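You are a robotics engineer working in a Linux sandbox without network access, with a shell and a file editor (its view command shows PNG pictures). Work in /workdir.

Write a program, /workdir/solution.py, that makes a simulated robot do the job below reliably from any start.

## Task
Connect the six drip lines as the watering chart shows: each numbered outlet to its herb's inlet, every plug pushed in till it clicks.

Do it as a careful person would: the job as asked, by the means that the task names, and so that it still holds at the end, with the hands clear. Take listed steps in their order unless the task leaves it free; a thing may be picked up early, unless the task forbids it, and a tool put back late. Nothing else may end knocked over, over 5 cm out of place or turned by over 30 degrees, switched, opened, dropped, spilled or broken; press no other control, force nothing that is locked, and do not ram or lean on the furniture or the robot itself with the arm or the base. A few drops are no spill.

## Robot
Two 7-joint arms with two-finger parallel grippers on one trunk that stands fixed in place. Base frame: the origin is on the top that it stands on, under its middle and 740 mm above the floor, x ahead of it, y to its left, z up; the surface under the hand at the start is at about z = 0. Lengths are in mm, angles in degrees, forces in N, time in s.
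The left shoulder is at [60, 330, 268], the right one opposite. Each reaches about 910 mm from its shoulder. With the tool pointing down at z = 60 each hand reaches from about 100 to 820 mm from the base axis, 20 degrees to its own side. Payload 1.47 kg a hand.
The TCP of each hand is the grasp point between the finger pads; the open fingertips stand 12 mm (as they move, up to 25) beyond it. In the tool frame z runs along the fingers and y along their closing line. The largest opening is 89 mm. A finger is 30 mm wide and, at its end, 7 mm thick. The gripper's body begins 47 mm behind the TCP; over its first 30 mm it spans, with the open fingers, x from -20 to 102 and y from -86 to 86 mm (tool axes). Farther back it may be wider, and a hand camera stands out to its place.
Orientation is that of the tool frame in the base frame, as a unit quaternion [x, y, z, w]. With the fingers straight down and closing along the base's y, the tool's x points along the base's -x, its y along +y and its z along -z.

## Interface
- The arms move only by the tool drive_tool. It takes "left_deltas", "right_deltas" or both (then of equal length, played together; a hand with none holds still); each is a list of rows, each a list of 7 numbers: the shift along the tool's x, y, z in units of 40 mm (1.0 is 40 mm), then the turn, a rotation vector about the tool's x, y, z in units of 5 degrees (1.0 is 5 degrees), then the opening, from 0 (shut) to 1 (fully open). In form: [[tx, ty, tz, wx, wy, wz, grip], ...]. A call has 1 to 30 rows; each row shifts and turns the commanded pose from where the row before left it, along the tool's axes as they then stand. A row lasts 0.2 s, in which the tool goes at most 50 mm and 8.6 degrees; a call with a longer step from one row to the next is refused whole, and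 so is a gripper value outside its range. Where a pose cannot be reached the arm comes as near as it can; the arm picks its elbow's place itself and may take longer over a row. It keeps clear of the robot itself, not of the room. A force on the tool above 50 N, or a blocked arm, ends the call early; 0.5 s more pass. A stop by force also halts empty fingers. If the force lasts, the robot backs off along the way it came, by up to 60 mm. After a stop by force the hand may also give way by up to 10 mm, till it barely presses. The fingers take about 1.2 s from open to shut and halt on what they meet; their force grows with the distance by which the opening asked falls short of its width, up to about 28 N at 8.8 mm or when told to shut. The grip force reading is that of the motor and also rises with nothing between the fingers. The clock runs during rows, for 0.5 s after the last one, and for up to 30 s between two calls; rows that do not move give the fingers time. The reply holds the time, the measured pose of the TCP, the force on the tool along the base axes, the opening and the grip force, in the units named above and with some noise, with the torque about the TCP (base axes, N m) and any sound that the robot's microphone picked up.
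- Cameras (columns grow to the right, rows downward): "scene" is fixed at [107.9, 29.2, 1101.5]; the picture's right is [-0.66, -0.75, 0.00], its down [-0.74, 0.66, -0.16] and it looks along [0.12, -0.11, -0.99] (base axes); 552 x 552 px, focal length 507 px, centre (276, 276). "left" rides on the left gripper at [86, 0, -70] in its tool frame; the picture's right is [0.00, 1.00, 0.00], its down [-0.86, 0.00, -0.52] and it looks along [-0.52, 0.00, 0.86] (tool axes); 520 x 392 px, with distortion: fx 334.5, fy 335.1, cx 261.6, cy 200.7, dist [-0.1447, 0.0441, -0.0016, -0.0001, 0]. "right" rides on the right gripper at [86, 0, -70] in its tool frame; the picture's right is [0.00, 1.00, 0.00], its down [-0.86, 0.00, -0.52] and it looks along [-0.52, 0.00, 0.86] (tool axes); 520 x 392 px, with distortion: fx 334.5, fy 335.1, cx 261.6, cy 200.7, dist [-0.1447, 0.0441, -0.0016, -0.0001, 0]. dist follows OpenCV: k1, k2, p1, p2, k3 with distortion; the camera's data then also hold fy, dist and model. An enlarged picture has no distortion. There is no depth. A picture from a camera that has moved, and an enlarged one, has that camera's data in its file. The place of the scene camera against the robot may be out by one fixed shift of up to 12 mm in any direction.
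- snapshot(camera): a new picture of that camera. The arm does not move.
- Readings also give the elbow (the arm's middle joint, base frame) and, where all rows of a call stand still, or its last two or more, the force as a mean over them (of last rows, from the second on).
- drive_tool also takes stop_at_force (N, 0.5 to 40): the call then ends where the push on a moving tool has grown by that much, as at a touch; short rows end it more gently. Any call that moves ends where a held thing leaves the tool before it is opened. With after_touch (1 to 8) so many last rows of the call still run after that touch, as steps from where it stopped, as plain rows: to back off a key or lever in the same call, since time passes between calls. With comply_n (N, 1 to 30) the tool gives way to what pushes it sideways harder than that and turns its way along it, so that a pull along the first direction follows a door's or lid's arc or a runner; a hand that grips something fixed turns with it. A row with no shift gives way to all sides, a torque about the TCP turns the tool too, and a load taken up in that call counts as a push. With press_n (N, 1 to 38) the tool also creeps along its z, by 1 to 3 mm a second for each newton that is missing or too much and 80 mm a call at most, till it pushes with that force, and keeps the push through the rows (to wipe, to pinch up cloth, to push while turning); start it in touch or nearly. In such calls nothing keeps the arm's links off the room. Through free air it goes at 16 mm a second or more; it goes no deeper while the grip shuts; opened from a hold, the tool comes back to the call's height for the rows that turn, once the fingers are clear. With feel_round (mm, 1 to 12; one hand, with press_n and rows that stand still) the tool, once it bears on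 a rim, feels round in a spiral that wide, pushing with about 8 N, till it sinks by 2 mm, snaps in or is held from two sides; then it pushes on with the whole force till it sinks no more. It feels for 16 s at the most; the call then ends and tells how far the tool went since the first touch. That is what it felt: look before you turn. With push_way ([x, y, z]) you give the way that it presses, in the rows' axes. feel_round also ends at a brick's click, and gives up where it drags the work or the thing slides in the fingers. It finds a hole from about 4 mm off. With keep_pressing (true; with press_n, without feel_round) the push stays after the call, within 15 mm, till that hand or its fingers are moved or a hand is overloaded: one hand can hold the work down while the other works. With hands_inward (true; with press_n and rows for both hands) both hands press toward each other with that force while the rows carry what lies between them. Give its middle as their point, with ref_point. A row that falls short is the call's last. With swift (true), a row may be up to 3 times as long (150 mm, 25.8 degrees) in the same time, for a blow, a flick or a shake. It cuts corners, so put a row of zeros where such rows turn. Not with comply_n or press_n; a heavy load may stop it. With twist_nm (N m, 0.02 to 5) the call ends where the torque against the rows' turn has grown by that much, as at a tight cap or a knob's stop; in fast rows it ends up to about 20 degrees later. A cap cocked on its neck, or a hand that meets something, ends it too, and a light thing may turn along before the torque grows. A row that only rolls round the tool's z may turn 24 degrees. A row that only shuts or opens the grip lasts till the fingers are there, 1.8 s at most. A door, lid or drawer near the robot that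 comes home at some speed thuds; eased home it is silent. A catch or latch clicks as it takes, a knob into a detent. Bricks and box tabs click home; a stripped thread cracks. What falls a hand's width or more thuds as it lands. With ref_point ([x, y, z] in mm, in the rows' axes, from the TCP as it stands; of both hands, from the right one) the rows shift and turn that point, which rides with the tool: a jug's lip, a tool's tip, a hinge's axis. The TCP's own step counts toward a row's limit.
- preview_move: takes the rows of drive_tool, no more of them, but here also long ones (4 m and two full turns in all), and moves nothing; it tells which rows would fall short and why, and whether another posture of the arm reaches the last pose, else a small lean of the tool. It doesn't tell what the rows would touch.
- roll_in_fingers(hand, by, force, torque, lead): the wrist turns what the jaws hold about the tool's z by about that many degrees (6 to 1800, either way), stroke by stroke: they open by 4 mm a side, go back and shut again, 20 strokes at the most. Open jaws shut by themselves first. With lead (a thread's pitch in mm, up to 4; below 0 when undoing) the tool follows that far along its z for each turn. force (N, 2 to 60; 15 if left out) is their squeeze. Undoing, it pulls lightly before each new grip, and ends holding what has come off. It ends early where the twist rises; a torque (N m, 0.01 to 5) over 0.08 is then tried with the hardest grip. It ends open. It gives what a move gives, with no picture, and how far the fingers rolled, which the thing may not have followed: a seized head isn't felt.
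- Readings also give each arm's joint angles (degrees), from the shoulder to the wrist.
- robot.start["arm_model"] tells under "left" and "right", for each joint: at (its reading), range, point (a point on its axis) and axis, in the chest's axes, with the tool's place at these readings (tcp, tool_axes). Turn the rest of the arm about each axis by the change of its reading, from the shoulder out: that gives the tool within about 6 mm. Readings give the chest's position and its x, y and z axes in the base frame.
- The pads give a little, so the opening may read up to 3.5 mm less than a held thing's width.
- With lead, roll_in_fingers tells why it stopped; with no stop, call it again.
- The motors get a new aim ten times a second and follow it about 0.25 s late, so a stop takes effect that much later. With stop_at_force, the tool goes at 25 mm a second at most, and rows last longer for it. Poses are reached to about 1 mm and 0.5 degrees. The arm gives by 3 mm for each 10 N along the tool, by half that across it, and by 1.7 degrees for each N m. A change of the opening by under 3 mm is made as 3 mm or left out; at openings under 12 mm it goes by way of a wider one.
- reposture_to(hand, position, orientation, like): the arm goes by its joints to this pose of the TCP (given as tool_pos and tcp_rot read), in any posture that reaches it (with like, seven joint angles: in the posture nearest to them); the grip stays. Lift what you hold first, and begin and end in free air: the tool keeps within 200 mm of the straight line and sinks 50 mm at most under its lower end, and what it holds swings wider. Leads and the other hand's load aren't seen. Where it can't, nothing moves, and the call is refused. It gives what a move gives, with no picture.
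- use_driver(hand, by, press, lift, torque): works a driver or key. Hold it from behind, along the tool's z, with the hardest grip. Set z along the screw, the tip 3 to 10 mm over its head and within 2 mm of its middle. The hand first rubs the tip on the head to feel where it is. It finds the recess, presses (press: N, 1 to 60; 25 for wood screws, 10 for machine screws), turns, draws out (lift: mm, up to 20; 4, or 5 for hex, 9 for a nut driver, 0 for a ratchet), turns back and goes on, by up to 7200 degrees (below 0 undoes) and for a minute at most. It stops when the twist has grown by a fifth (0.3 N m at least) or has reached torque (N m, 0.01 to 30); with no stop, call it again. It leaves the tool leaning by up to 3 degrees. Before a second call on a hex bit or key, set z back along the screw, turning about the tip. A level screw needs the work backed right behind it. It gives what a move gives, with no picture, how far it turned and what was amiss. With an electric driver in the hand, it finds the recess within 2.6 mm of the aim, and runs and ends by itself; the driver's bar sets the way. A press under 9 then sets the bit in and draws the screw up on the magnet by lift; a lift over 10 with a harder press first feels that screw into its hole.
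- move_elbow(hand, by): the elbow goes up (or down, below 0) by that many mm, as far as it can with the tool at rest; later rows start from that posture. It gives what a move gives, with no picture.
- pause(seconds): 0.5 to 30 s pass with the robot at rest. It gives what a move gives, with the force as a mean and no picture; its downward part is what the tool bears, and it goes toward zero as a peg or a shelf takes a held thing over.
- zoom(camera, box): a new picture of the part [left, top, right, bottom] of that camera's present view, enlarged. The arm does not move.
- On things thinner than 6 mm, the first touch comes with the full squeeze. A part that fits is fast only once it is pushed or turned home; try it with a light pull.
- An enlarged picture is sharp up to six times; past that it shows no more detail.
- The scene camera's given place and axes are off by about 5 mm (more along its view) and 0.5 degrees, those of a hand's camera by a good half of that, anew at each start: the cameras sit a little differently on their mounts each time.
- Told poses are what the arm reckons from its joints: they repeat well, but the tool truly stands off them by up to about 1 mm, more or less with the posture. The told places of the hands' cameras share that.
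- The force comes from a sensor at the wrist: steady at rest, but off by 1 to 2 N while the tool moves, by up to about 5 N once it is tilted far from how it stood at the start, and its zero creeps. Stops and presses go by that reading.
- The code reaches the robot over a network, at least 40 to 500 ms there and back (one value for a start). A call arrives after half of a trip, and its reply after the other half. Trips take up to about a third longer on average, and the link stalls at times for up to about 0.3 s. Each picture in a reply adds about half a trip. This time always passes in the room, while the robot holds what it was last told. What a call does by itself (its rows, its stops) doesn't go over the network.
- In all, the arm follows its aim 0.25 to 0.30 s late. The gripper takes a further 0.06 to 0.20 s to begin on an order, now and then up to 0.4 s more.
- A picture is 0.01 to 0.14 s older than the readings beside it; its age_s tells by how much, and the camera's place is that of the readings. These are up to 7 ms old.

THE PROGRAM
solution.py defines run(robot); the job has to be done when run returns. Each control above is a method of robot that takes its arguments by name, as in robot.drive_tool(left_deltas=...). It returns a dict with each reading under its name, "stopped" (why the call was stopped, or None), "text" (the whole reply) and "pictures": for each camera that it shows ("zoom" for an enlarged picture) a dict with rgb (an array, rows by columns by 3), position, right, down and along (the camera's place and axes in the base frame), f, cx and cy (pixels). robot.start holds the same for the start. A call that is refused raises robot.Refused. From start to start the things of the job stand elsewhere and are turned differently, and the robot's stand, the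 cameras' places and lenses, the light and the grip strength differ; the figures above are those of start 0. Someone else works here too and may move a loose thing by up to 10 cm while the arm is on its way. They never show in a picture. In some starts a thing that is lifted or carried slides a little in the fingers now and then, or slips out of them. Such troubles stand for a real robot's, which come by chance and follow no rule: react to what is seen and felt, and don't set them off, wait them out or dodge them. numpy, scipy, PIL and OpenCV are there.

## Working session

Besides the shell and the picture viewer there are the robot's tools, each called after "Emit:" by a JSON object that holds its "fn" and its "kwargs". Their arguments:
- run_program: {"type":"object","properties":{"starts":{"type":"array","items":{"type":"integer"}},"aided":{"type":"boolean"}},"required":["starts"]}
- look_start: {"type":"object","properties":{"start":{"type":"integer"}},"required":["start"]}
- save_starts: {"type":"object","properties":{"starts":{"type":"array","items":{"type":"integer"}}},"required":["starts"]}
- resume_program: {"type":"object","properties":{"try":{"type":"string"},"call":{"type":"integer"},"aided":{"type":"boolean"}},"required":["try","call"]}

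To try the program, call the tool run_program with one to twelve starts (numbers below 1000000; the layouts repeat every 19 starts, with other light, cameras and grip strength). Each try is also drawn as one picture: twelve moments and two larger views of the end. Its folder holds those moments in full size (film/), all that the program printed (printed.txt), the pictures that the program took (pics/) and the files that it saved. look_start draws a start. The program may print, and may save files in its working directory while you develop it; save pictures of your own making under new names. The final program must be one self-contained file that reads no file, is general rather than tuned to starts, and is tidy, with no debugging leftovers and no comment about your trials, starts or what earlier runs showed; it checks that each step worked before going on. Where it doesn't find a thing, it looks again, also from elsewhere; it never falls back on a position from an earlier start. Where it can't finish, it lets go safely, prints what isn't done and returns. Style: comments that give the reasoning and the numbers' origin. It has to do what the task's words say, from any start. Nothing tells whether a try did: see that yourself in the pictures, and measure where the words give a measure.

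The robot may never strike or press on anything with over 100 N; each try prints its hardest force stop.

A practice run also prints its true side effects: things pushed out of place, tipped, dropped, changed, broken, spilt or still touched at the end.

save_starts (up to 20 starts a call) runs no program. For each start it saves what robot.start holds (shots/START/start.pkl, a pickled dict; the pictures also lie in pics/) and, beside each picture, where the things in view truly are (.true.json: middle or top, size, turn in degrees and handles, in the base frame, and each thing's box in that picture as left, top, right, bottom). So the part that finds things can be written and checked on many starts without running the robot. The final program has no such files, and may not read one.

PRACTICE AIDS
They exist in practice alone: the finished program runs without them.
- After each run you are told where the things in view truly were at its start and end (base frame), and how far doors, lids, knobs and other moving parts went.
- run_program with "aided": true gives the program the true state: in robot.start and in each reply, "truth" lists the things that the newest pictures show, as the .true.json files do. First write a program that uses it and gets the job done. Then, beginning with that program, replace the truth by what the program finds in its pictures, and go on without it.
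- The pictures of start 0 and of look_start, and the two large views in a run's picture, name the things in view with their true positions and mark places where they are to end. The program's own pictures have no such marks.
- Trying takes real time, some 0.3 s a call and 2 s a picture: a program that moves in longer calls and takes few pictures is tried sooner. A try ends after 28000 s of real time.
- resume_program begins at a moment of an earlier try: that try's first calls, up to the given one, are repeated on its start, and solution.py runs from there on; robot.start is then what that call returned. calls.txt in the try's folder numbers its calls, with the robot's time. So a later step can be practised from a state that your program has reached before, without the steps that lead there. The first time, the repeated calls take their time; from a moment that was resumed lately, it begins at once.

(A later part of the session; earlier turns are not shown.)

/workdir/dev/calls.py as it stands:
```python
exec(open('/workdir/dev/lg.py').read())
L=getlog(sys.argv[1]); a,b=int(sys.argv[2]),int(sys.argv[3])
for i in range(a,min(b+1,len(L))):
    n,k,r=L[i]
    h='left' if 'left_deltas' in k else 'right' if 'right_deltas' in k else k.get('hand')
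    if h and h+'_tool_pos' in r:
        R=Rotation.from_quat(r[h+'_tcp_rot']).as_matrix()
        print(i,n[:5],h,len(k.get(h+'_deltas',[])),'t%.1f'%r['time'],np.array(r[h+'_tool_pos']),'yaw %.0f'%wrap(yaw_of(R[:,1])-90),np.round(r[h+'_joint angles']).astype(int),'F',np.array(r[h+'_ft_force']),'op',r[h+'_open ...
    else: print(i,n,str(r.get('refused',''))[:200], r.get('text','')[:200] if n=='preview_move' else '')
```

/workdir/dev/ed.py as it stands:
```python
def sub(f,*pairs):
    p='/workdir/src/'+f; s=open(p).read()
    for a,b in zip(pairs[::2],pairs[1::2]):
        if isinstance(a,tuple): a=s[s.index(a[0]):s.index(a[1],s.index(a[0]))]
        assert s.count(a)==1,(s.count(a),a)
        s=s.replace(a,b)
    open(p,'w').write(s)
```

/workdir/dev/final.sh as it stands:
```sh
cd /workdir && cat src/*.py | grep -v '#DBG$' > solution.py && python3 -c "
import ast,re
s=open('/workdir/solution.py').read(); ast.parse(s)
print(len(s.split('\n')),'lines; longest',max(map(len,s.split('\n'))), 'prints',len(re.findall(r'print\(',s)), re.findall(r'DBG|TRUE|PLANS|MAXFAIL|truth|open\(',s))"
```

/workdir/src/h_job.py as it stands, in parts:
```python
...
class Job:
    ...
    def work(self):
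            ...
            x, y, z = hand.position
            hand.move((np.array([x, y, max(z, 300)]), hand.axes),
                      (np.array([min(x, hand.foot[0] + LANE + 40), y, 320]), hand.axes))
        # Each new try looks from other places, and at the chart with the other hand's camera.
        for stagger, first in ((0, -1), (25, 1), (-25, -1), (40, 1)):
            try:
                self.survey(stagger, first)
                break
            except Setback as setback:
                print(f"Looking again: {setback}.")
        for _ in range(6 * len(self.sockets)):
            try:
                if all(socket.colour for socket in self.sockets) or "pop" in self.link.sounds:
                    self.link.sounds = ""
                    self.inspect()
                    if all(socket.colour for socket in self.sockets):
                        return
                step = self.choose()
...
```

Emit:
{"fn": "run_program", "kwargs": {"starts": [120,128,129,130,131,132,133,134,135,136,137,138], "aided": true}}

```text
start 120: the program ran to its end; ended at 1354 s after 807 calls; force stops 1, the hardest at 50 N; side effects: none; picture: runs/039_start120/film.png
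truly, at the start (base frame, mm): red drip line middle [205.0, 5.0, 5.0]; red plug middle [205.0, 312.0, 9.0], turned -113.0 degrees; red plug middle [205.0, -302.0, 9.0], turned -46.0 degrees; blue drip line middle [228.0, 92.0, 5.0]; blue plug middle [236.0, 399.0, 9.0], turned -141.0 degrees; blue plug middle [220.0, -215.0, 9.0], turned -97.0 degrees; yellow drip line middle [266.0, -12.0, 5.0]; yellow plug middle [279.0, 295.0, 9.0], turned -43.0 degrees; yellow plug middle [254.0, -319.0, 9.0], turned -112.0 degrees; green drip line middle [301.0, 66.0, 5.0]; green plug middle [306.0, 373.0, 9.0], turned -77.0 degrees; green plug middle [296.0, -241.0, 9.0], turned -79.0 degrees; orange drip line middle [330.0, -5.0, 5.0]; orange plug middle [321.0, 302.0, 9.0], turned -39.0 degrees; orange plug middle [340.0, -312.0, 9.0], turned -108.0 degrees; white drip line middle [359.0, 62.0, 5.0]
truly, at the end (base frame, mm): red drip line middle [276.0, 214.0, 18.0]; red plug middle [428.0, 330.0, 42.0], turned -62.0 degrees; red plug middle [428.0, 130.0, 42.0], turned 141.0 degrees; blue drip line middle [300.0, -97.0, 22.0]; blue plug middle [428.0, -50.0, 42.0], turned 107.0 degrees; blue plug middle [428.0, -250.0, 42.0], turned -158.0 degrees; yellow drip line middle [304.0, 218.0, 22.0]; yellow plug middle [428.0, 429.0, 42.0], turned -89.0 degrees; yellow plug middle [428.0, 58.0, 42.0], turned -129.0 degrees; green drip line middle [320.0, -125.0, 22.0]; green plug middle [428.0, 22.0, 42.0], turned 40.0 degrees; green plug middle [428.0, -350.0, 42.0], turned -91.0 degrees; orange drip line middle [325.0, 38.0, 20.0]; orange plug middle [428.0, 230.0, 42.0], turned -89.0 degrees; orange plug middle [428.0, -14.0, 42.0], turned 178.0 degrees; white drip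 line middle [347.0, -7.0, 20.0]

start 128: the program ran to its end; ended at 1062 s after 593 calls; force stops 0; side effects: none; picture: runs/039_start128/film.png
truly, at the start (base frame, mm): red drip line middle [212.0, -94.0, 5.0]; red plug middle [205.0, 214.0, 9.0], turned -104.0 degrees; red plug middle [219.0, -401.0, 9.0], turned -41.0 degrees; blue drip line middle [232.0, -11.0, 5.0]; blue plug middle [242.0, 296.0, 9.0], turned -134.0 degrees; blue plug middle [225.0, -318.0, 9.0], turned -99.0 degrees; yellow drip line middle [270.0, -108.0, 5.0]; yellow plug middle [263.0, 199.0, 9.0], turned -39.0 degrees; yellow plug middle [277.0, -415.0, 9.0], turned -114.0 degrees; green drip line middle [309.0, -18.0, 5.0]; green plug middle [301.0, 289.0, 9.0], turned -79.0 degrees; green plug middle [317.0, -325.0, 9.0], turned -72.0 degrees; orange drip line middle [333.0, -109.0, 5.0]; orange plug middle [328.0, 198.0, 9.0], turned -41.0 degrees; orange plug middle [337.0, -416.0, 9.0], turned -112.0 degrees; white drip line middle [362.0, -37.0, 5.0]
truly, at the end (base frame, mm): red drip line middle [283.0, 141.0, 18.0]; red plug middle [428.0, 230.0, 42.0], turned -79.0 degrees; red plug middle [428.0, 30.0, 42.0], turned -148.0 degrees; blue drip line middle [329.0, -182.0, 25.0]; blue plug middle [428.0, -150.0, 42.0], turned 110.0 degrees; blue plug middle [428.0, -350.0, 42.0], turned -21.0 degrees; yellow drip line middle [350.0, 81.0, 27.0]; yellow plug middle [428.0, 329.0, 42.0], turned -83.0 degrees; yellow plug middle [428.0, -42.0, 42.0], turned 49.0 degrees; green drip line middle [348.0, -205.0, 29.0]; green plug middle [428.0, -78.0, 42.0], turned -92.0 degrees; green plug middle [428.0, -450.0, 42.0], turned -91.0 degrees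; orange drip line middle [348.0, -64.0, 16.0]; orange plug middle [428.0, 130.0, 42.0], turned -83.0 degrees; orange plug middle [428.0, -114.0, 42.0], turned 149.0 degrees; white drip line middle [375.0, -183.0, 17.0]

start 129: the program ran to its end; ended at 1678 s after 843 calls; force stops 0; side effects: none; picture: runs/039_start129/film.png
truly, at the start (base frame, mm): red drip line middle [205.0, 24.0, 5.0]; red plug middle [205.0, -284.0, 9.0], turned 87.0 degrees; blue drip line middle [238.0, 75.0, 5.0]; blue plug middle [238.0, -232.0, 9.0], turned -38.0 degrees; yellow drip line middle [279.0, -12.0, 5.0]; yellow plug middle [300.0, -318.0, 9.0], turned -75.0 degrees; green drip line middle [291.0, 51.0, 7.0]; green plug middle [298.0, 355.0, 9.0], turned -69.0 degrees; green plug middle [206.0, -234.0, 17.0], turned 116.0 degrees; orange drip line middle [347.0, -5.0, 5.0]; orange plug middle [334.0, 302.0, 9.0], turned 67.0 degrees; orange plug middle [362.0, -312.0, 9.0], turned -90.0 degrees; white drip line middle [359.0, 67.0, 7.0]; white plug middle [366.0, 374.0, 9.0], turned -143.0 degrees; white plug middle [334.0, -239.0, 9.0], turned -99.0 degrees; centre rod middle [220.0, 734.0, 97.0], turned -90.0 degrees
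truly, at the end (base frame, mm): red drip line middle [293.0, 189.0, 16.0]; red plug middle [428.0, 330.0, 42.0], turned 2.0 degrees; red plug middle [428.0, 129.0, 42.0], turned -87.0 degrees; blue drip line middle [290.0, -113.0, 17.0]; blue plug middle [428.0, -50.0, 42.0], turned -30.0 degrees; blue plug middle [428.0, -250.0, 42.0], turned -179.0 degrees; yellow drip line middle [354.0, 187.0, 24.0]; yellow plug middle [428.0, 429.0, 42.0], turned 92.0 degrees; yellow plug middle [428.0, 58.0, 42.0], turned 79.0 degrees; green drip line middle [351.0, -102.0, 30.0]; green plug middle [428.0, 22.0, 42.0], turned 92.0 degrees; green plug middle [428.0, -350.0, 42.0], turned 118.0 degrees; orange drip line middle [364.0, 80.0, 19.0]; orange plug middle [428.0, 230.0, 42.0], turned 179.0 degrees; orange plug middle [428.0, -14.0, 42.0], turned 98.0 degrees; white drip line middle [326.0, 8.0, 24.0]

start 130: the program ran to its end; ended at 1196 s after 634 calls; force stops 0; side effects: none; picture: runs/039_start130/film.png
truly, at the start (base frame, mm): red drip line middle [203.0, -107.0, 5.0]; red plug middle [201.0, 200.0, 9.0], turned -105.0 degrees; red plug middle [204.0, -414.0, 9.0], turned -52.0 degrees; blue drip line middle [228.0, -25.0, 5.0]; blue plug middle [221.0, 283.0, 9.0], turned -137.0 degrees; blue plug middle [235.0, -332.0, 9.0], turned -60.0 degrees; yellow drip line middle [279.0, -98.0, 5.0]; yellow plug middle [274.0, 208.0, 9.0], turned -42.0 degrees; yellow plug middle [308.0, -402.0, 9.0], turned -85.0 degrees; green drip line middle [279.0, -6.0, 7.0]; green plug middle [285.0, 298.0, 9.0], turned -29.0 degrees; green plug middle [192.0, -290.0, 9.0], turned -122.0 degrees; orange drip line middle [326.0, -99.0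, 5.0]; orange plug middle [319.0, 208.0, 9.0], turned -60.0 degrees; orange plug middle [332.0, -406.0, 9.0], turned -102.0 degrees; white drip line middle [350.0, -22.0, 5.0]
truly, at the end (base frame, mm): red drip line middle [298.0, 134.0, 21.0]; red plug middle [428.0, 330.0, 42.0], turned -89.0 degrees; red plug middle [428.0, -42.0, 42.0], turned -139.0 degrees; blue drip line middle [285.0, 105.0, 19.0]; blue plug middle [428.0, 230.0, 42.0], turned -90.0 degrees; blue plug middle [428.0, 30.0, 42.0], turned -142.0 degrees; yellow drip line middle [312.0, -55.0, 20.0]; yellow plug middle [428.0, 130.0, 42.0], turned -77.0 degrees; yellow plug middle [428.0, -114.0, 42.0], turned 156.0 degrees; green drip line middle [321.0, -172.0, 25.0]; green plug middle [428.0, -150.0, 42.0], turned 145.0 degrees; green plug middle [428.0, -350.0, 42.0], turned -91.0 degrees; orange drip line middle [320.0, -235.0, 18.0]; orange plug middle [428.0, -78.0, 42.0], turned 87.0 degrees; orange plug middle [428.0, -450.0, 42.0], turned 91.0 degrees; white drip line middle [354.0, -137.0, 16.0]

start 131: the program ran to its end; ended at 1567 s after 807 calls; force stops 0; side effects: none; picture: runs/039_start131/film.png
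truly, at the start (base frame, mm): red drip line middle [203.0, -53.0, 5.0]; red plug middle [203.0, 254.0, 9.0], turned -105.0 degrees; red plug middle [204.0, -360.0, 9.0], turned -45.0 degrees; blue drip line middle [239.0, -23.0, 5.0]; blue plug middle [238.0, 284.0, 9.0], turned -136.0 degrees; blue plug middle [239.0, -330.0, 9.0], turned -100.0 degrees; yellow drip line middle [268.0, -108.0, 5.0]; yellow plug middle [269.0, 199.0, 9.0], turned -44.0 degrees; yellow plug middle [268.0, -415.0, 9.0], turned -112.0 degrees; green drip line middle [323.0, -28.0, 5.0]; green plug middle [330.0, 279.0, 9.0], turned -74.0 degrees; green plug middle [315.0, -335.0, 9.0], turned -75.0 degrees; orange drip line middle [351.0, -111.0, 5.0]; orange plug middle [340.0, 196.0, 9.0], turned -40.0 degrees; orange plug middle [364.0, -418.0, 9.0], turned -157.0 degrees; white drip line middle [370.0, -25.0, 5.0]
truly, at the end (base frame, mm): red drip line middle [276.0, 146.0, 19.0]; red plug middle [428.0, 230.0, 42.0], turned -11.0 degrees; red plug middle [428.0, 30.0, 42.0], turned -107.0 degrees; blue drip line middle [289.0, -234.0, 23.0]; blue plug middle [428.0, -150.0, 43.0], turned 129.0 degrees; blue plug middle [428.0, -350.0, 42.0], turned 89.0 degrees; yellow drip line middle [316.0, 110.0, 20.0]; yellow plug middle [428.0, 330.0, 42.0], turned -90.0 degrees; yellow plug middle [428.0, -42.0, 42.0], turned 102.0 degrees; green drip line middle [343.0, -241.0, 28.0]; green plug middle [428.0, -78.0, 42.0], turned 86.0 degrees; green plug middle [428.0, -449.0, 42.0], turned -90.0 degrees; orange drip line middle [328.0, -52.0, 24.0]; orange plug middle [428.0, 130.0, 42.0], turned -90.0 degrees; orange plug middle [428.0, -114.0, 42.0], turned 94.0 degrees;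 white drip line middle [328.0, -196.0, 20.0]

start 132: the program ran to its end; ended at 1065 s after 585 calls; force stops 0; side effects: none; picture: runs/039_start132/film.png
truly, at the start (base frame, mm): red drip line middle [205.0, -195.0, 5.0]; red plug middle [205.0, 112.0, 9.0], turned -113.0 degrees; red plug middle [205.0, -502.0, 9.0], turned -46.0 degrees; blue drip line middle [246.0, -117.0, 5.0]; blue plug middle [252.0, 190.0, 9.0], turned -124.0 degrees; blue plug middle [240.0, -424.0, 9.0], turned -95.0 degrees; yellow drip line middle [266.0, -208.0, 5.0]; yellow plug middle [262.0, 98.0, 9.0], turned -43.0 degrees; yellow plug middle [276.0, -515.0, 9.0], turned -104.0 degrees; green drip line middle [311.0, -122.0, 5.0]; green plug middle [326.0, 184.0, 9.0], turned -73.0 degrees; green plug middle [295.0, -429.0, 9.0], turned -66.0 degrees; orange drip line middle [346.0, -206.0, 5.0]; orange plug middle [340.0, 101.0, 9.0], turned -22.0 degrees; orange plug middle [355.0, -513.0, 9.0], turned -94.0 degrees; white drip line middle [373.0, -127.0, 5.0]
truly, at the end (base frame, mm): red drip line middle [294.0, -9.0, 18.0]; red plug middle [428.0, 130.0, 42.0], turned 86.0 degrees; blue drip line middle [322.0, -277.0, 28.0]; blue plug middle [428.0, -250.0, 42.0], turned 92.0 degrees; blue plug middle [428.0, -450.0, 42.0], turned 129.0 degrees; yellow drip line middle [305.0, 19.0, 22.0]; yellow plug middle [428.0, 230.0, 42.0], turned -88.0 degrees; green drip line middle [330.0, -313.0, 20.0]; green plug middle [428.0, -550.0, 42.0], turned -90.0 degrees; orange drip line middle [339.0, -160.0, 24.0]; orange plug middle [428.0, 30.0, 42.0], turned -90.0 degrees; orange plug middle [428.0, -214.0, 42.0], turned 108.0 degrees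; white drip line middle [318.0, -279.0, 19.0]; white plug middle [428.0, -351.0, 42.0], turned -89.0 degrees

start 133: the program ran to its end; ended at 1135 s after 672 calls; force stops 0; side effects: none; picture: runs/039_start133/film.png
truly, at the start (base frame, mm): red drip line middle [236.0, -199.0, 5.0]; red plug middle [254.0, 107.0, 9.0], turned -3.0 degrees; red plug middle [223.0, -506.0, 9.0], turned -117.0 degrees; blue drip line middle [207.0, -108.0, 5.0]; blue plug middle [212.0, 199.0, 9.0], turned -57.0 degrees; blue plug middle [213.0, -414.0, 9.0], turned -117.0 degrees; yellow drip line middle [277.0, -196.0, 7.0]; yellow plug middle [271.0, 110.0, 9.0], turned 2.0 degrees; yellow plug middle [278.0, -503.0, 9.0], turned -177.0 degrees; green drip line middle [282.0, -135.0, 8.0]; green plug middle [288.0, 172.0, 9.0], turned -1.0 degrees; green plug middle [236.0, -437.0, 9.0], turned 169.0 degrees; orange drip line middle [335.0, -197.0, 5.0]; orange plug middle [328.0, 110.0, 9.0], turned -69.0 degrees; orange plug middle [342.0, -504.0, 9.0], turned -93.0 degrees; white drip line middle [348.0, -113.0, 5.0]
truly, at the end (base frame, mm): red drip line middle [309.0, -44.0, 27.0]; red plug middle [428.0, 130.0, 42.0], turned 19.0 degrees; red plug middle [428.0, -70.0, 42.0], turned -94.0 degrees; blue drip line middle [301.0, -291.0, 21.0]; blue plug middle [428.0, -250.0, 42.0], turned -133.0 degrees; blue plug middle [428.0, -450.0, 42.0], turned 158.0 degrees; yellow drip line middle [322.0, 0.0, 21.0]; yellow plug middle [428.0, 230.0, 42.0], turned -88.0 degrees; yellow plug middle [428.0, -142.0, 42.0], turned -89.0 degrees; green drip line middle [362.0, -304.0, 24.0]; green plug middle [428.0, -178.0, 42.0], turned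 -90.0 degrees; green plug middle [428.0, -549.0, 42.0], turned 87.0 degrees; orange drip line middle [319.0, -136.0, 20.0]; orange plug middle [428.0, 30.0, 42.0], turned -91.0 degrees; orange plug middle [428.0, -214.0, 42.0], turned 151.0 degrees; white drip line middle [336.0, -201.0, 20.0]

start 134: the program ran to its end; ended at 1100 s after 612 calls; force stops 0; side effects: none; picture: runs/039_start134/film.png
truly, at the start (base frame, mm): red drip line middle [224.0, -111.0, 5.0]; red plug middle [213.0, 195.0, 9.0], turned -105.0 degrees; red plug middle [236.0, -418.0, 9.0], turned -56.0 degrees; blue drip line middle [224.0, -26.0, 6.0]; blue plug middle [237.0, 281.0, 9.0], turned -126.0 degrees; blue plug middle [217.0, -332.0, 9.0], turned -143.0 degrees; yellow drip line middle [267.0, -101.0, 5.0]; yellow plug middle [265.0, 206.0, 9.0], turned -41.0 degrees; yellow plug middle [270.0, -408.0, 9.0], turned -125.0 degrees; green drip line middle [303.0, -13.0, 5.0]; green plug middle [307.0, 293.0, 9.0], turned -55.0 degrees; green plug middle [255.0, -313.0, 9.0], turned -112.0 degrees; orange drip line middle [324.0, -109.0, 5.0]; orange plug middle [328.0, 198.0, 9.0], turned -42.0 degrees; orange plug middle [317.0, -416.0, 9.0], turned -97.0 degrees; white drip line middle [370.0, -26.0, 5.0]
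truly, at the end (base frame, mm): red drip line middle [303.0, 91.0, 20.0]; red plug middle [428.0, 230.0, 42.0], turned 90.0 degrees; red plug middle [428.0, 30.0, 42.0], turned 50.0 degrees; blue drip line middle [276.0, -237.0, 20.0]; blue plug middle [428.0, -150.0, 42.0], turned -104.0 degrees; blue plug middle [428.0, -350.0, 42.0], turned -138.0 degrees; yellow drip line middle [327.0, 104.0, 25.0]; yellow plug middle [428.0, 330.0, 42.0], turned 91.0 degrees; yellow plug middle [428.0, -42.0, 42.0], turned 69.0 degrees; green drip line middle [311.0, -236.0, 17.0]; green plug middle [428.0, -78.0, 42.0], turned 2.0 degrees; green plug middle [428.0, -450.0, 42.0], turned 109.0 degrees; orange drip line middle [323.0, -50.0, 17.0]; orange plug middle [428.0, 130.0, 42.0], turned -90.0 degrees; orange plug middle [428.0, -114.0, 42.0], turned -140.0 degrees; white drip line middle [337.0, -103.0, 17.0]

start 135: the program ran to its end; ended at 1116 s after 670 calls; force stops 0; side effects: none; picture: runs/039_start135/film.png
truly, at the start (base frame, mm): red drip line middle [205.0, -13.0, 5.0]; red plug middle [207.0, 294.0, 9.0], turned -98.0 degrees; red plug middle [203.0, -320.0, 9.0], turned -46.0 degrees; blue drip line middle [221.0, 69.0, 5.0]; blue plug middle [221.0, -238.0, 9.0], turned -97.0 degrees; yellow drip line middle [264.0, 0.0, 5.0]; yellow plug middle [265.0, 307.0, 9.0], turned -41.0 degrees; yellow plug middle [264.0, -307.0, 9.0], turned -113.0 degrees; green drip line middle [299.0, 55.0, 5.0]; green plug middle [297.0, 362.0, 9.0], turned -73.0 degrees; green plug middle [301.0, -252.0, 9.0], turned 89.0 degrees; orange drip line middle [346.0, -7.0, 6.0]; orange plug middle [334.0, 299.0, 9.0], turned -22.0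 degrees; orange plug middle [369.0, -313.0, 9.0], turned -143.0 degrees; white drip line middle [344.0, 91.0, 6.0]; white plug middle [348.0, 398.0, 9.0], turned -74.0 degrees
truly, at the end (base frame, mm): red drip line middle [277.0, 225.0, 25.0]; blue drip line middle [285.0, -134.0, 21.0]; blue plug middle [428.0, -250.0, 42.0], turned -91.0 degrees; yellow drip line middle [308.0, 220.0, 18.0]; green drip line middle [325.0, -120.0, 21.0]; green plug middle [428.0, -350.0, 42.0], turned -91.0 degrees; orange drip line middle [318.0, 40.0, 20.0]; white drip line middle [356.0, 28.0, 30.0]; white plug middle [428.0, -150.0, 42.0], turned -90.0 degrees; centre rod middle [220.0, 734.0, 97.0], turned -90.0 degrees; seed cone middle [305.0, 724.0, 19.0], turned -90.0 degrees

start 136: the program ran to its end; ended at 1116 s after 594 calls; force stops 0; side effects: none; picture: runs/039_start136/film.png
truly, at the start (base frame, mm): red drip line middle [205.0, -195.0, 5.0]; red plug middle [205.0, 112.0, 9.0], turned -103.0 degrees; red plug middle [205.0, -502.0, 9.0], turned -2.0 degrees; blue drip line middle [239.0, -109.0, 5.0]; blue plug middle [245.0, 198.0, 9.0], turned -142.0 degrees; blue plug middle [207.0, -412.0, 14.0], turned 34.0 degrees; yellow drip line middle [253.0, -208.0, 5.0]; yellow plug middle [265.0, 99.0, 9.0], turned -43.0 degrees; yellow plug middle [240.0, -515.0, 9.0], turned -98.0 degrees; green drip line middle [308.0, -129.0, 5.0]; green plug middle [321.0, 178.0, 9.0], turned -69.0 degrees; green plug middle [295.0, -436.0, 9.0], turned -76.0 degrees; orange drip line middle [333.0, -202.0, 5.0]; orange plug middle [343.0, 104.0, 9.0], turned -40.0 degrees; orange plug middle [340.0, -509.0, 9.0], turned -112.0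 degrees; white drip line middle [363.0, -123.0, 5.0]
truly, at the end (base frame, mm): red drip line middle [276.0, 15.0, 18.0]; red plug middle [428.0, 130.0, 42.0], turned -7.0 degrees; red plug middle [428.0, -70.0, 42.0], turned -178.0 degrees; blue drip line middle [340.0, -262.0, 28.0]; blue plug middle [428.0, -249.0, 42.0], turned 94.0 degrees; blue plug middle [428.0, -450.0, 42.0], turned 89.0 degrees; yellow drip line middle [334.0, -8.0, 27.0]; yellow plug middle [428.0, 230.0, 42.0], turned -90.0 degrees; yellow plug middle [428.0, -142.0, 42.0], turned 32.0 degrees; green drip line middle [334.0, -315.0, 18.0]; green plug middle [428.0, -178.0, 42.0], turned 44.0 degrees; green plug middle [428.0, -549.0, 42.0], turned -96.0 degrees; orange drip line middle [333.0, -139.0, 21.0]; orange plug middle [428.0, 30.0, 42.0], turned -90.0 degrees; orange plug middle [428.0, -214.0, 42.0], turned 98.0 degrees; white drip line middle [310.0, -192.0, 26.0]

start 137: the program ran to its end; ended at 1343 s after 761 calls; force stops 0; side effects: none; picture: runs/039_start137/film.png
truly, at the start (base frame, mm): red drip line middle [216.0, -59.0, 5.0]; red plug middle [205.0, 247.0, 9.0], turned -96.0 degrees; red plug middle [227.0, -366.0, 9.0], turned -44.0 degrees; blue drip line middle [231.0, 23.0, 5.0]; blue plug middle [223.0, 330.0, 9.0], turned -132.0 degrees; blue plug middle [239.0, -284.0, 9.0], turned -96.0 degrees; yellow drip line middle [268.0, -1.0, 5.0]; yellow plug middle [265.0, 306.0, 9.0], turned -40.0 degrees; yellow plug middle [271.0, -309.0, 9.0], turned -113.0 degrees; green drip line middle [304.0, 25.0, 5.0]; green plug middle [304.0, 332.0, 9.0], turned -70.0 degrees; green plug middle [304.0, -282.0, 9.0], turned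 -65.0 degrees; orange drip line middle [328.0, -39.0, 5.0]; orange plug middle [325.0, 268.0, 9.0], turned -40.0 degrees; orange plug middle [331.0, -346.0, 9.0], turned -113.0 degrees; white drip line middle [367.0, -1.0, 5.0]
truly, at the end (base frame, mm): red drip line middle [313.0, 160.0, 22.0]; red plug middle [428.0, 380.0, 42.0], turned -74.0 degrees; red plug middle [428.0, 8.0, 42.0], turned -4.0 degrees; blue drip line middle [304.0, 121.0, 21.0]; blue plug middle [428.0, 280.0, 42.0], turned 90.0 degrees; blue plug middle [428.0, 80.0, 42.0], turned 50.0 degrees; yellow drip line middle [304.0, -136.0, 24.0]; yellow plug middle [428.0, -99.0, 42.0], turned 90.0 degrees; yellow plug middle [428.0, -300.0, 42.0], turned -109.0 degrees; green drip line middle [342.0, -157.0, 21.0]; green plug middle [428.0, -28.0, 42.0], turned 51.0 degrees; green plug middle [428.0, -399.0, 42.0], turned -91.0 degrees; orange drip line middle [322.0, -15.0, 20.0]; orange plug middle [428.0, 180.0, 42.0], turned -89.0 degrees; orange plug middle [428.0, -64.0, 42.0], turned 94.0 degrees; white drip line middle [304.0, -63.0, 17.0]

start 138: the program ran to its end; ended at 1389 s after 712 calls; force stops 0; side effects: none; picture: runs/039_start138/film.png
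truly, at the start (base frame, mm): red drip line middle [217.0, -195.0, 5.0]; red plug middle [217.0, 112.0, 9.0], turned -110.0 degrees; red plug middle [217.0, -502.0, 9.0], turned -45.0 degrees; blue drip line middle [240.0, -123.0, 5.0]; blue plug middle [238.0, 184.0, 9.0], turned -125.0 degrees; blue plug middle [243.0, -430.0, 9.0], turned -108.0 degrees; yellow drip line middle [256.0, -190.0, 5.0]; yellow plug middle [260.0, 117.0, 9.0], turned -38.0 degrees; yellow plug middle [252.0, -497.0, 9.0], turned -112.0 degrees; green drip line middle [298.0, -182.0, 5.0]; green plug middle [301.0, 125.0, 9.0], turned -81.0 degrees; green plug middle [294.0, -489.0, 9.0], turned -74.0 degrees; orange drip line middle [338.0, -194.0, 5.0]; orange plug middle [341.0, 113.0, 9.0], turned 63.0 degrees; orange plug middle [343.0, -501.0, 9.0], turned 94.0 degrees; white drip line middle [363.0, -126.0, 5.0]
truly, at the end (base frame, mm): red drip line middle [307.0, -294.0, 21.0]; red plug middle [428.0, -250.0, 42.0], turned 104.0 degrees; red plug middle [428.0, -450.0, 42.0], turned 165.0 degrees; blue drip line middle [323.0, -319.0, 26.0]; blue plug middle [428.0, -178.0, 42.0], turned -93.0 degrees; blue plug middle [428.0, -550.0, 42.0], turned 144.0 degrees; yellow drip line middle [305.0, -35.0, 24.0]; yellow plug middle [428.0, 130.0, 42.0], turned -50.0 degrees; yellow plug middle [428.0, -70.0, 42.0], turned 93.0 degrees; green drip line middle [328.0, -7.0, 22.0]; green plug middle [428.0, 229.0, 42.0], turned -88.0 degrees; green plug middle [428.0, -142.0, 42.0], turned 153.0 degrees; orange drip line middle [328.0, -151.0, 30.0]; orange plug middle [428.0, 30.0, 42.0], turned -150.0 degrees; orange plug middle [428.0, -214.0, 42.0], turned 103.0 degrees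; white drip line middle [320.0, -164.0, 20.0]
```

```bash
cd /workdir; cp -r src src_039; for d in runs/039_start*; do echo "== $d"; grep -E "Trying|Looking|Stopped|done|All six|Error|pop|corrected|touched|lodged|thud" $d/printed.txt | cut -c1-150; done; grep -n "50 N\|above 50\|force" runs/039_start120/calls.txt | grep -v stop_at_force | head -5 | cut -c1-300
```

```text
== runs/039_start120
[304] Trying again: the fingers find no room at the red plug.
[461] corrected -1.4
[473] lodged? [-4.1  4.6 -0.5]
[478] touched [ 4.5  0.  -0.7] [-0.1  0.2  0. ] True
[598] Trying again: stopped in row 3 (left hand): the force on the tool passed its limit at 50 N (the readings are from after the stop); the commanded
[807] All six lines are connected as the chart shows.
== runs/039_start128
[108] corrected -1.8
[593] All six lines are connected as the chart shows.
== runs/039_start129
[78] Trying again: the fingers missed the white plug.
[97] Trying again: the fingers missed the white plug.
[130] corrected -1.0
[148] Trying again: the white plug sits badly in the fingers.
[408] touched [ 6.2 -0.2 -0.3] [-0.5 -0.9  0.4] True
[434] touched [ 6.1 -0.2 -0.4] [-0.5 -0.7  0.3] True
[461] touched [ 6.4 -0.1 -0.6] [-0.5 -0.8  0.2] True
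[489] touched [6.3 0.2 0.1] [-0.4 -0.7  0. ] True
[843] All six lines are connected as the chart shows.
== runs/039_start130
[51] corrected -1.4
[347] Trying again: the fingers fit nowhere round the white line.
[353] Trying again: the fingers fit nowhere round the white line.
[390] Trying again: the fingers find no room at the white plug.
[634] All six lines are connected as the chart shows.
== runs/039_start131
[154] corrected -1.6
[431] Trying again: the white plug is not where it was seen.
[681] Trying again: the fingers find no room at the green plug.
[712] Trying again: the green plug does not show clearly.
[735] Trying again: the green plug does not show clearly.
[807] All six lines are connected as the chart shows.
== runs/039_start132
[585] All six lines are connected as the chart shows.
== runs/039_start133
[314] Trying again: the fingers find no room at the blue plug.
[616] lodged? [-3.4  0.3 -3.3]
[626] Trying again: the yellow plug sits badly in the fingers.
[672] All six lines are connected as the chart shows.
== runs/039_start134
[612] All six lines are connected as the chart shows.
== runs/039_start135
[579] Trying again: the fingers find no room at the yellow plug.
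[647] corrected -1.5
[670] All six lines are connected as the chart shows.
== runs/039_start136
[82] Trying again: the fingers find no room at the orange plug.
[594] All six lines are connected as the chart shows.
== runs/039_start137
[191] corrected -1.6
[690] Trying again: the fingers find no room at the green plug.
[761] All six lines are connected as the chart shows.
== runs/039_start138
[327] Trying again: the fingers find no room at the orange plug.
[466] Trying again: the yellow plug has slipped out of the fingers.
[538] Trying again: the fingers find no room at the yellow plug.
[564] Trying again: the yellow plug has slipped out of the fingers.
[712] All six lines are connected as the chart shows.
```

```bash
cd /workdir; awk -F'[][]' '$2>=578 && $2<=606' runs/039_start120/printed.txt | cut -c1-220; python3 dev/calls.py 039_start120 590 602 | cut -c1-220; echo; awk -F'[][]' '$2>=388 && $2<=520' runs/039_start129/printed.txt | grep -v "   press" | cut -c1-200; grep seated runs/039_start129/printed.txt | tail -12 | cut -c1-150
```

```text
[580] pick [247.  454.3   6.5] yaw 67.6 pitch 0.5 roll -0.3 clarity 3.37 lean 0 [ 40.6 -12.8 -51.8 159.5 142.4 -28.9  90.5] true [-1.4 -0.2  0.5] tilt 90
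[582]    down [-0.1  0.5  3. ] [-0.8 -0.8  2.3] True
[583]    down [0.1 0.3 3. ] [-0.7 -0.9  2. ] True
[588] pick [247.1 454.3   6.7] yaw 67.8 pitch 0.7 roll -0.1 clarity 3.42 lean 0 [ 45.6 -13.9 -58.  158.4 143.1 -30.4  88.3] true [-1.5 -0.3  0.2] tilt 90
[590]    down [ 0.1 -1.2  2.6] [-0.3 -1.2  2.2] True
[591]    down [ 0.1 -1.   2.5] [-0.4 -0.2  1.6] True
[593] shut 16.0 [-0.2 -3.2 14.7] 29.1 None
[596] laid [-0.5 -0.1  1.2] 14.7
[598] Trying again: stopped in row 3 (left hand): the force on the tool passed its limit at 50 N (the readings are from after the stop); the commanded pose is now the measured one.
[598] settle left False [ 43.5 -20.5 -51.6 158.8 140.6 -37.2  93.3] [ 36.  409.2 554.1]
[600]    hop left [ 46. -30. -40. 120. 161. -83. 102.] [ 43. -29. -39. 120. 162. -82. 100.] [284. 402. 332.] 0
[601]    hop left [ 34. -39. -32. 127. 119. -41.  50.] [ 33. -39. -32. 127. 120. -41.  49.] [446. 532. 413.] 0
[602]    hop left [ 25. -50. -25. 135.  75.   0.   0.] [ 25. -50. -25. 135.  75.  -0.   0.] [488. 455. 583.] 0
[603]    hop left [ 21. -52. -22. 137.  29.  47. -43.] [ 21. -52. -22. 137.  29.  47. -43.] [436. 294. 503.] 0
[604]    hop left [ 17. -54. -20. 138. -16.  94. -86.] [ 17. -54. -20. 138. -16.  94. -86.] [279. 402. 332.] 0
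590 drive left 9 t991.5 [242.1 440.7  29. ] yaw 68 [ 62  -3 -77 158 153 -20  78] F [-0.3 -1.2  2.2] op 21.2  stopped in row 9 (left hand): the force on the tool changed by as much as was asked; the commanded pose now li
591 drive left 3 t992.6 [242.1 440.9  28.9] yaw 68 [ 62  -3 -78 158 153 -20  77] F [-0.4 -0.2  1.6] op 21.2  stopped in row 2 (left hand): the force on the tool changed by as much as was asked; the commanded pose now li
592 drive left 1 t993.4 [242.2 440.9  28.8] yaw 68 [ 65  -3 -81 158 154 -20  77] F [-2.3 -0.7 10.4] op 21.6  
593 drive left 1 t994.7 [244.9 441.2  29.1] yaw 68 [ 72  -4 -87 157 152 -20  79] F [-0.2 -3.2 14.7] op 16.0  
594 drive left 5 t995.8 [246.3 441.4  29.9] yaw 68 [ 68  -3 -83 157 153 -20  77] F [ 0.  -0.4  0.3] op 14.7  stopped in row 3 (left hand): the force on the tool passed its limit at 50 N (the readings are from after the 
595 drive left 7 t998.6 [244.8 441.   79.4] yaw 67 [ 42 -19 -52 158 142 -36  89] F [ 0.1 -0.3  0.5] op 14.7  
596 drive left 13 t1001.8 [244.4 441.1  30.3] yaw 67 [ 62  -1 -80 156 160 -20  68] F [-0.3  0.   0.7] op 14.7  
597 drive left 1 t1003.1 [244.4 441.2  30.3] yaw 67 [ 62  -1 -80 156 160 -20  68] F [-0.2 -0.1  0.8] op 20.4  
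598 drive left 4 t1004.6 [241.9 435.1  79.4] yaw 68 [ 44 -20 -52 159 141 -37  93] F [-0.1 -0.4  0.7] op 20.4  
599 drive left 10 t1007.2 [278.9 401.9 332.5] yaw 90 [ 45 -30 -40 120 162 -84 102] F [-0.1 -0.5  0.2] op 88.8  
600 repos left 0 t1008.1 [283.7 401.5 332.3] yaw 90 [ 43 -29 -39 120 162 -82 100] F [ 0.  -0.2  0.4] op 88.8  
601 repos left 0 t1010.0 [445.7 532.2 412.6] yaw 21 [ 33 -39 -32 127 120 -41  49] F [-0.2 -0.8  0.2] op 88.8  
602 repos left 0 t1011.8 [488.3 454.7 582.6] yaw 20 [ 25 -50 -25 135  75   0   0] F [-0.1 -0.7  0. ] op 88.8  

[388] ring [-2.6  0.6  2.7] clarity 1.68 [  50.4   28.     6.2  109.7  -13.6   39.1 -114.2]
[388] in hand [-1.9  0.   0.1] tip [-1.9 -0.   0.2] yaw -0.0 pitch 0.4 roll 1.7 clarity 2.67 opening 16.1 true [ 0.6 -0.  -0.5] tilt 91
[390] entered 4.7 [ 4.7  0.4 -0.5] [-2.6 -2.2 -0.8] False
[390]    push 4.7 [-2.6 -1.2 -1. ] [-0.1 -0.1 -0.3] [ 4.7  0.4 -0.5]
[391]    push 5.9 [-3.3 -0.7 -0.9] [-0.1 -0.   0.2] [ 5.9  0.1 -0.7]
[392]    push 8.1 [-3.8 -0.8 -0.9] [0.  0.1 0.2] [ 8.1  0.  -0.8]
[393]    push 9.2 [-6.1 -1.3  0. ] [-0.   0.1 -0.5] [ 9.2 -0.  -0.8]
[394]    push 10.1 [-9.1 -2.6  1.8] [ 0.3  0.1 -0.2] [10.1  0.  -0.9]
[395]    push 10.4 [-12.1  -3.1   2.3] [-0.1 -0.   0.2] [10.4 -0.  -0.8]
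[396]    push 11.3 [-12.9  -1.5   1.6] [-0.2  0.2 -0.4] [11.3 -0.  -0.8]
[397]    push 11.7 [-17.   -2.5   2.6] [ 0.1  0.2 -0. ] [11.7 -0.1 -0.8]
[398]    push 11.9 [-19.2  -2.6   2.3] [ 0.2  0.4 -0.2] [11.9 -0.  -0.9]
[399] heard snap
[399]    push 13.1 [-20.1  -1.2  -0.7] [-0.1  0.6 -0.3] [13.1 -0.1 -2.7]
[400]    push 14.0 [-22.7  -2.3   0.2] [ 0.1 -0.  -0. ] [14.  -0.3 -2.1]
[403] clicked True depth 14.6 [14.6 -0.4 -1.7] [-5.5  1.7 -1.6]
[406] seated? outlet 1 from the left red [-0.6 -1.7 -2.6] clarity 3.43 gap 2.6 4.7 edge 1.0
[408] touched [ 6.2 -0.2 -0.3] [-0.5 -0.9  0.4] True
[409] wiped [  5.5   1.  -27.5] [ 0.8 -0.9  2.6] True
[411] behind [-47.6  -1.2  14.4] 8.8 [0.1 0.2 0.2]
[429] back [-41.4  -2.5  17.4] 9.7 [-3.4  3.4 -3. ]
[432] seated? outlet 1 from the left red [-0.2 -0.5 -2.7] clarity 3.58 gap 2.4 4.2 edge 2.6
[434] touched [ 6.1 -0.2 -0.4] [-0.5 -0.7  0.3] True
[435] wiped [  4.9   1.8 -29.8] [-0.9 -1.   1.9] True
[437] behind [-47.7  -1.8  14.6] 8.8 [0.  0.9 0.7]
[456] back [-38.6  -2.5  16.2] 9.2 [-2.9  4.9 -3.6]
[459] seated? outlet 1 from the left red [-1.2 -0.  -2.9] clarity 3.50 gap 3.3 5.2 edge 2.3
[461] touched [ 6.4 -0.1 -0.6] [-0.5 -0.8  0.2] True
[462] wiped [  5.5   1.2 -28.7] [-0.5 -0.2  3.1] True
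[464] behind [-49.8  -1.3  13.7] 9.9 [0.6 0.  0. ]
[484] back [-38.8  -2.5  17.8] 9.7 [-3.5  4.1 -2.9]
[487] seated? outlet 1 from the left red [ 2.5 -0.3  0.2] clarity 2.96 gap -2.7 8.5 edge 1.6
[489] touched [6.3 0.2 0.1] [-0.4 -0.7  0. ] True
[490] wiped [  5.    0.9 -24.3] [-0.3 -1.6  2.7] True
[492] behind [-52.1  -2.   14.7] 9.2 [ 1.  -0.5  2.8]
[513] back [-38.3  -1.2  13.6] 9.2 [-3.2  2.9 -0.1]
[516] seated? outlet 1 from the left red [ 0.5 -0.1  1.6] clarity 3.13 gap -3.0 0.0 edge 0.7
[519] loose -1 o(381,18|-87 0.73 6) g(223,-208|-104 0.99 6) b(248,-317|-80 0.98 0) w(348,-335|-87 0.98 0)
[835] seated? inlet 1 from the left yellow [ 0.6 -0.8 -0.1] clarity 2.84 gap -0.6 0.0 edge 1.5
[835] seated? inlet 2 from the left red [ 0.3 -0.3 -0.5] clarity 2.66 gap 0.2 9.9 edge 0.4
[835] seated? inlet 3 from the left orange [ 0.7  0.1 -0.2] clarity 3.11 gap -0.5 0.3 edge 0.7
[837] seated? outlet 1 from the left red [ 1.3 -1.3  0.5] clarity 2.85 gap -2.1 0.0 edge 1.9
[837] seated? outlet 2 from the left white [-0.2 -0.6  0.6] clarity 3.75 gap -0.5 0.6 edge 2.1
[837] seated? outlet 3 from the left yellow [1.1 0.3 0.2] clarity 3.44 gap -1.4 0.0 edge 1.9
[840] seated? outlet 4 from the left green [0.7 0.1 0.5] clarity 2.52 gap -0.9 0.4 edge 2.1
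[840] seated? outlet 5 from the left orange [ 0.6 -0.   1.5] clarity 3.25 gap -2.3 0.0 edge 1.7
[840] seated? outlet 6 from the left blue [-0.1  0.5  0.4] clarity 3.16 gap -0.3 1.0 edge 2.0
[842] seated? inlet 4 from the left white [ 0.2 -1.3  1.1] clarity 3.93 gap -1.3 9.9 edge 0.4
[842] seated? inlet 5 from the left blue [ 2.3  0.1 -0.9] clarity 3.15 gap -1.6 9.9 edge 0.5
[842] seated? inlet 6 from the left green [-0.2  0.8  0.7] clarity 2.89 gap -0.4 0.5 edge 0.8
```

```bash
cd /workdir; python3 - <<'E'
exec(open('/workdir/dev/ed.py').read())
sub('h_job.py', '''    except Setback as setback:
        print(f"Stopped: {setback}.")''', '''    except Exception as error:     # whatever ends the work, the hands still have to let go
        print(f"Stopped: {error}.")''')
E
sh dev/build.sh; sh dev/final.sh; cp solution.py solution_040.py; md5sum solution.py
```

```text
undefined set() set()
unused set()
long [] lines 1695
1696 lines; longest 120 prints 6 []
e3e55554439661a9886b2beff916eabe  solution.py
```

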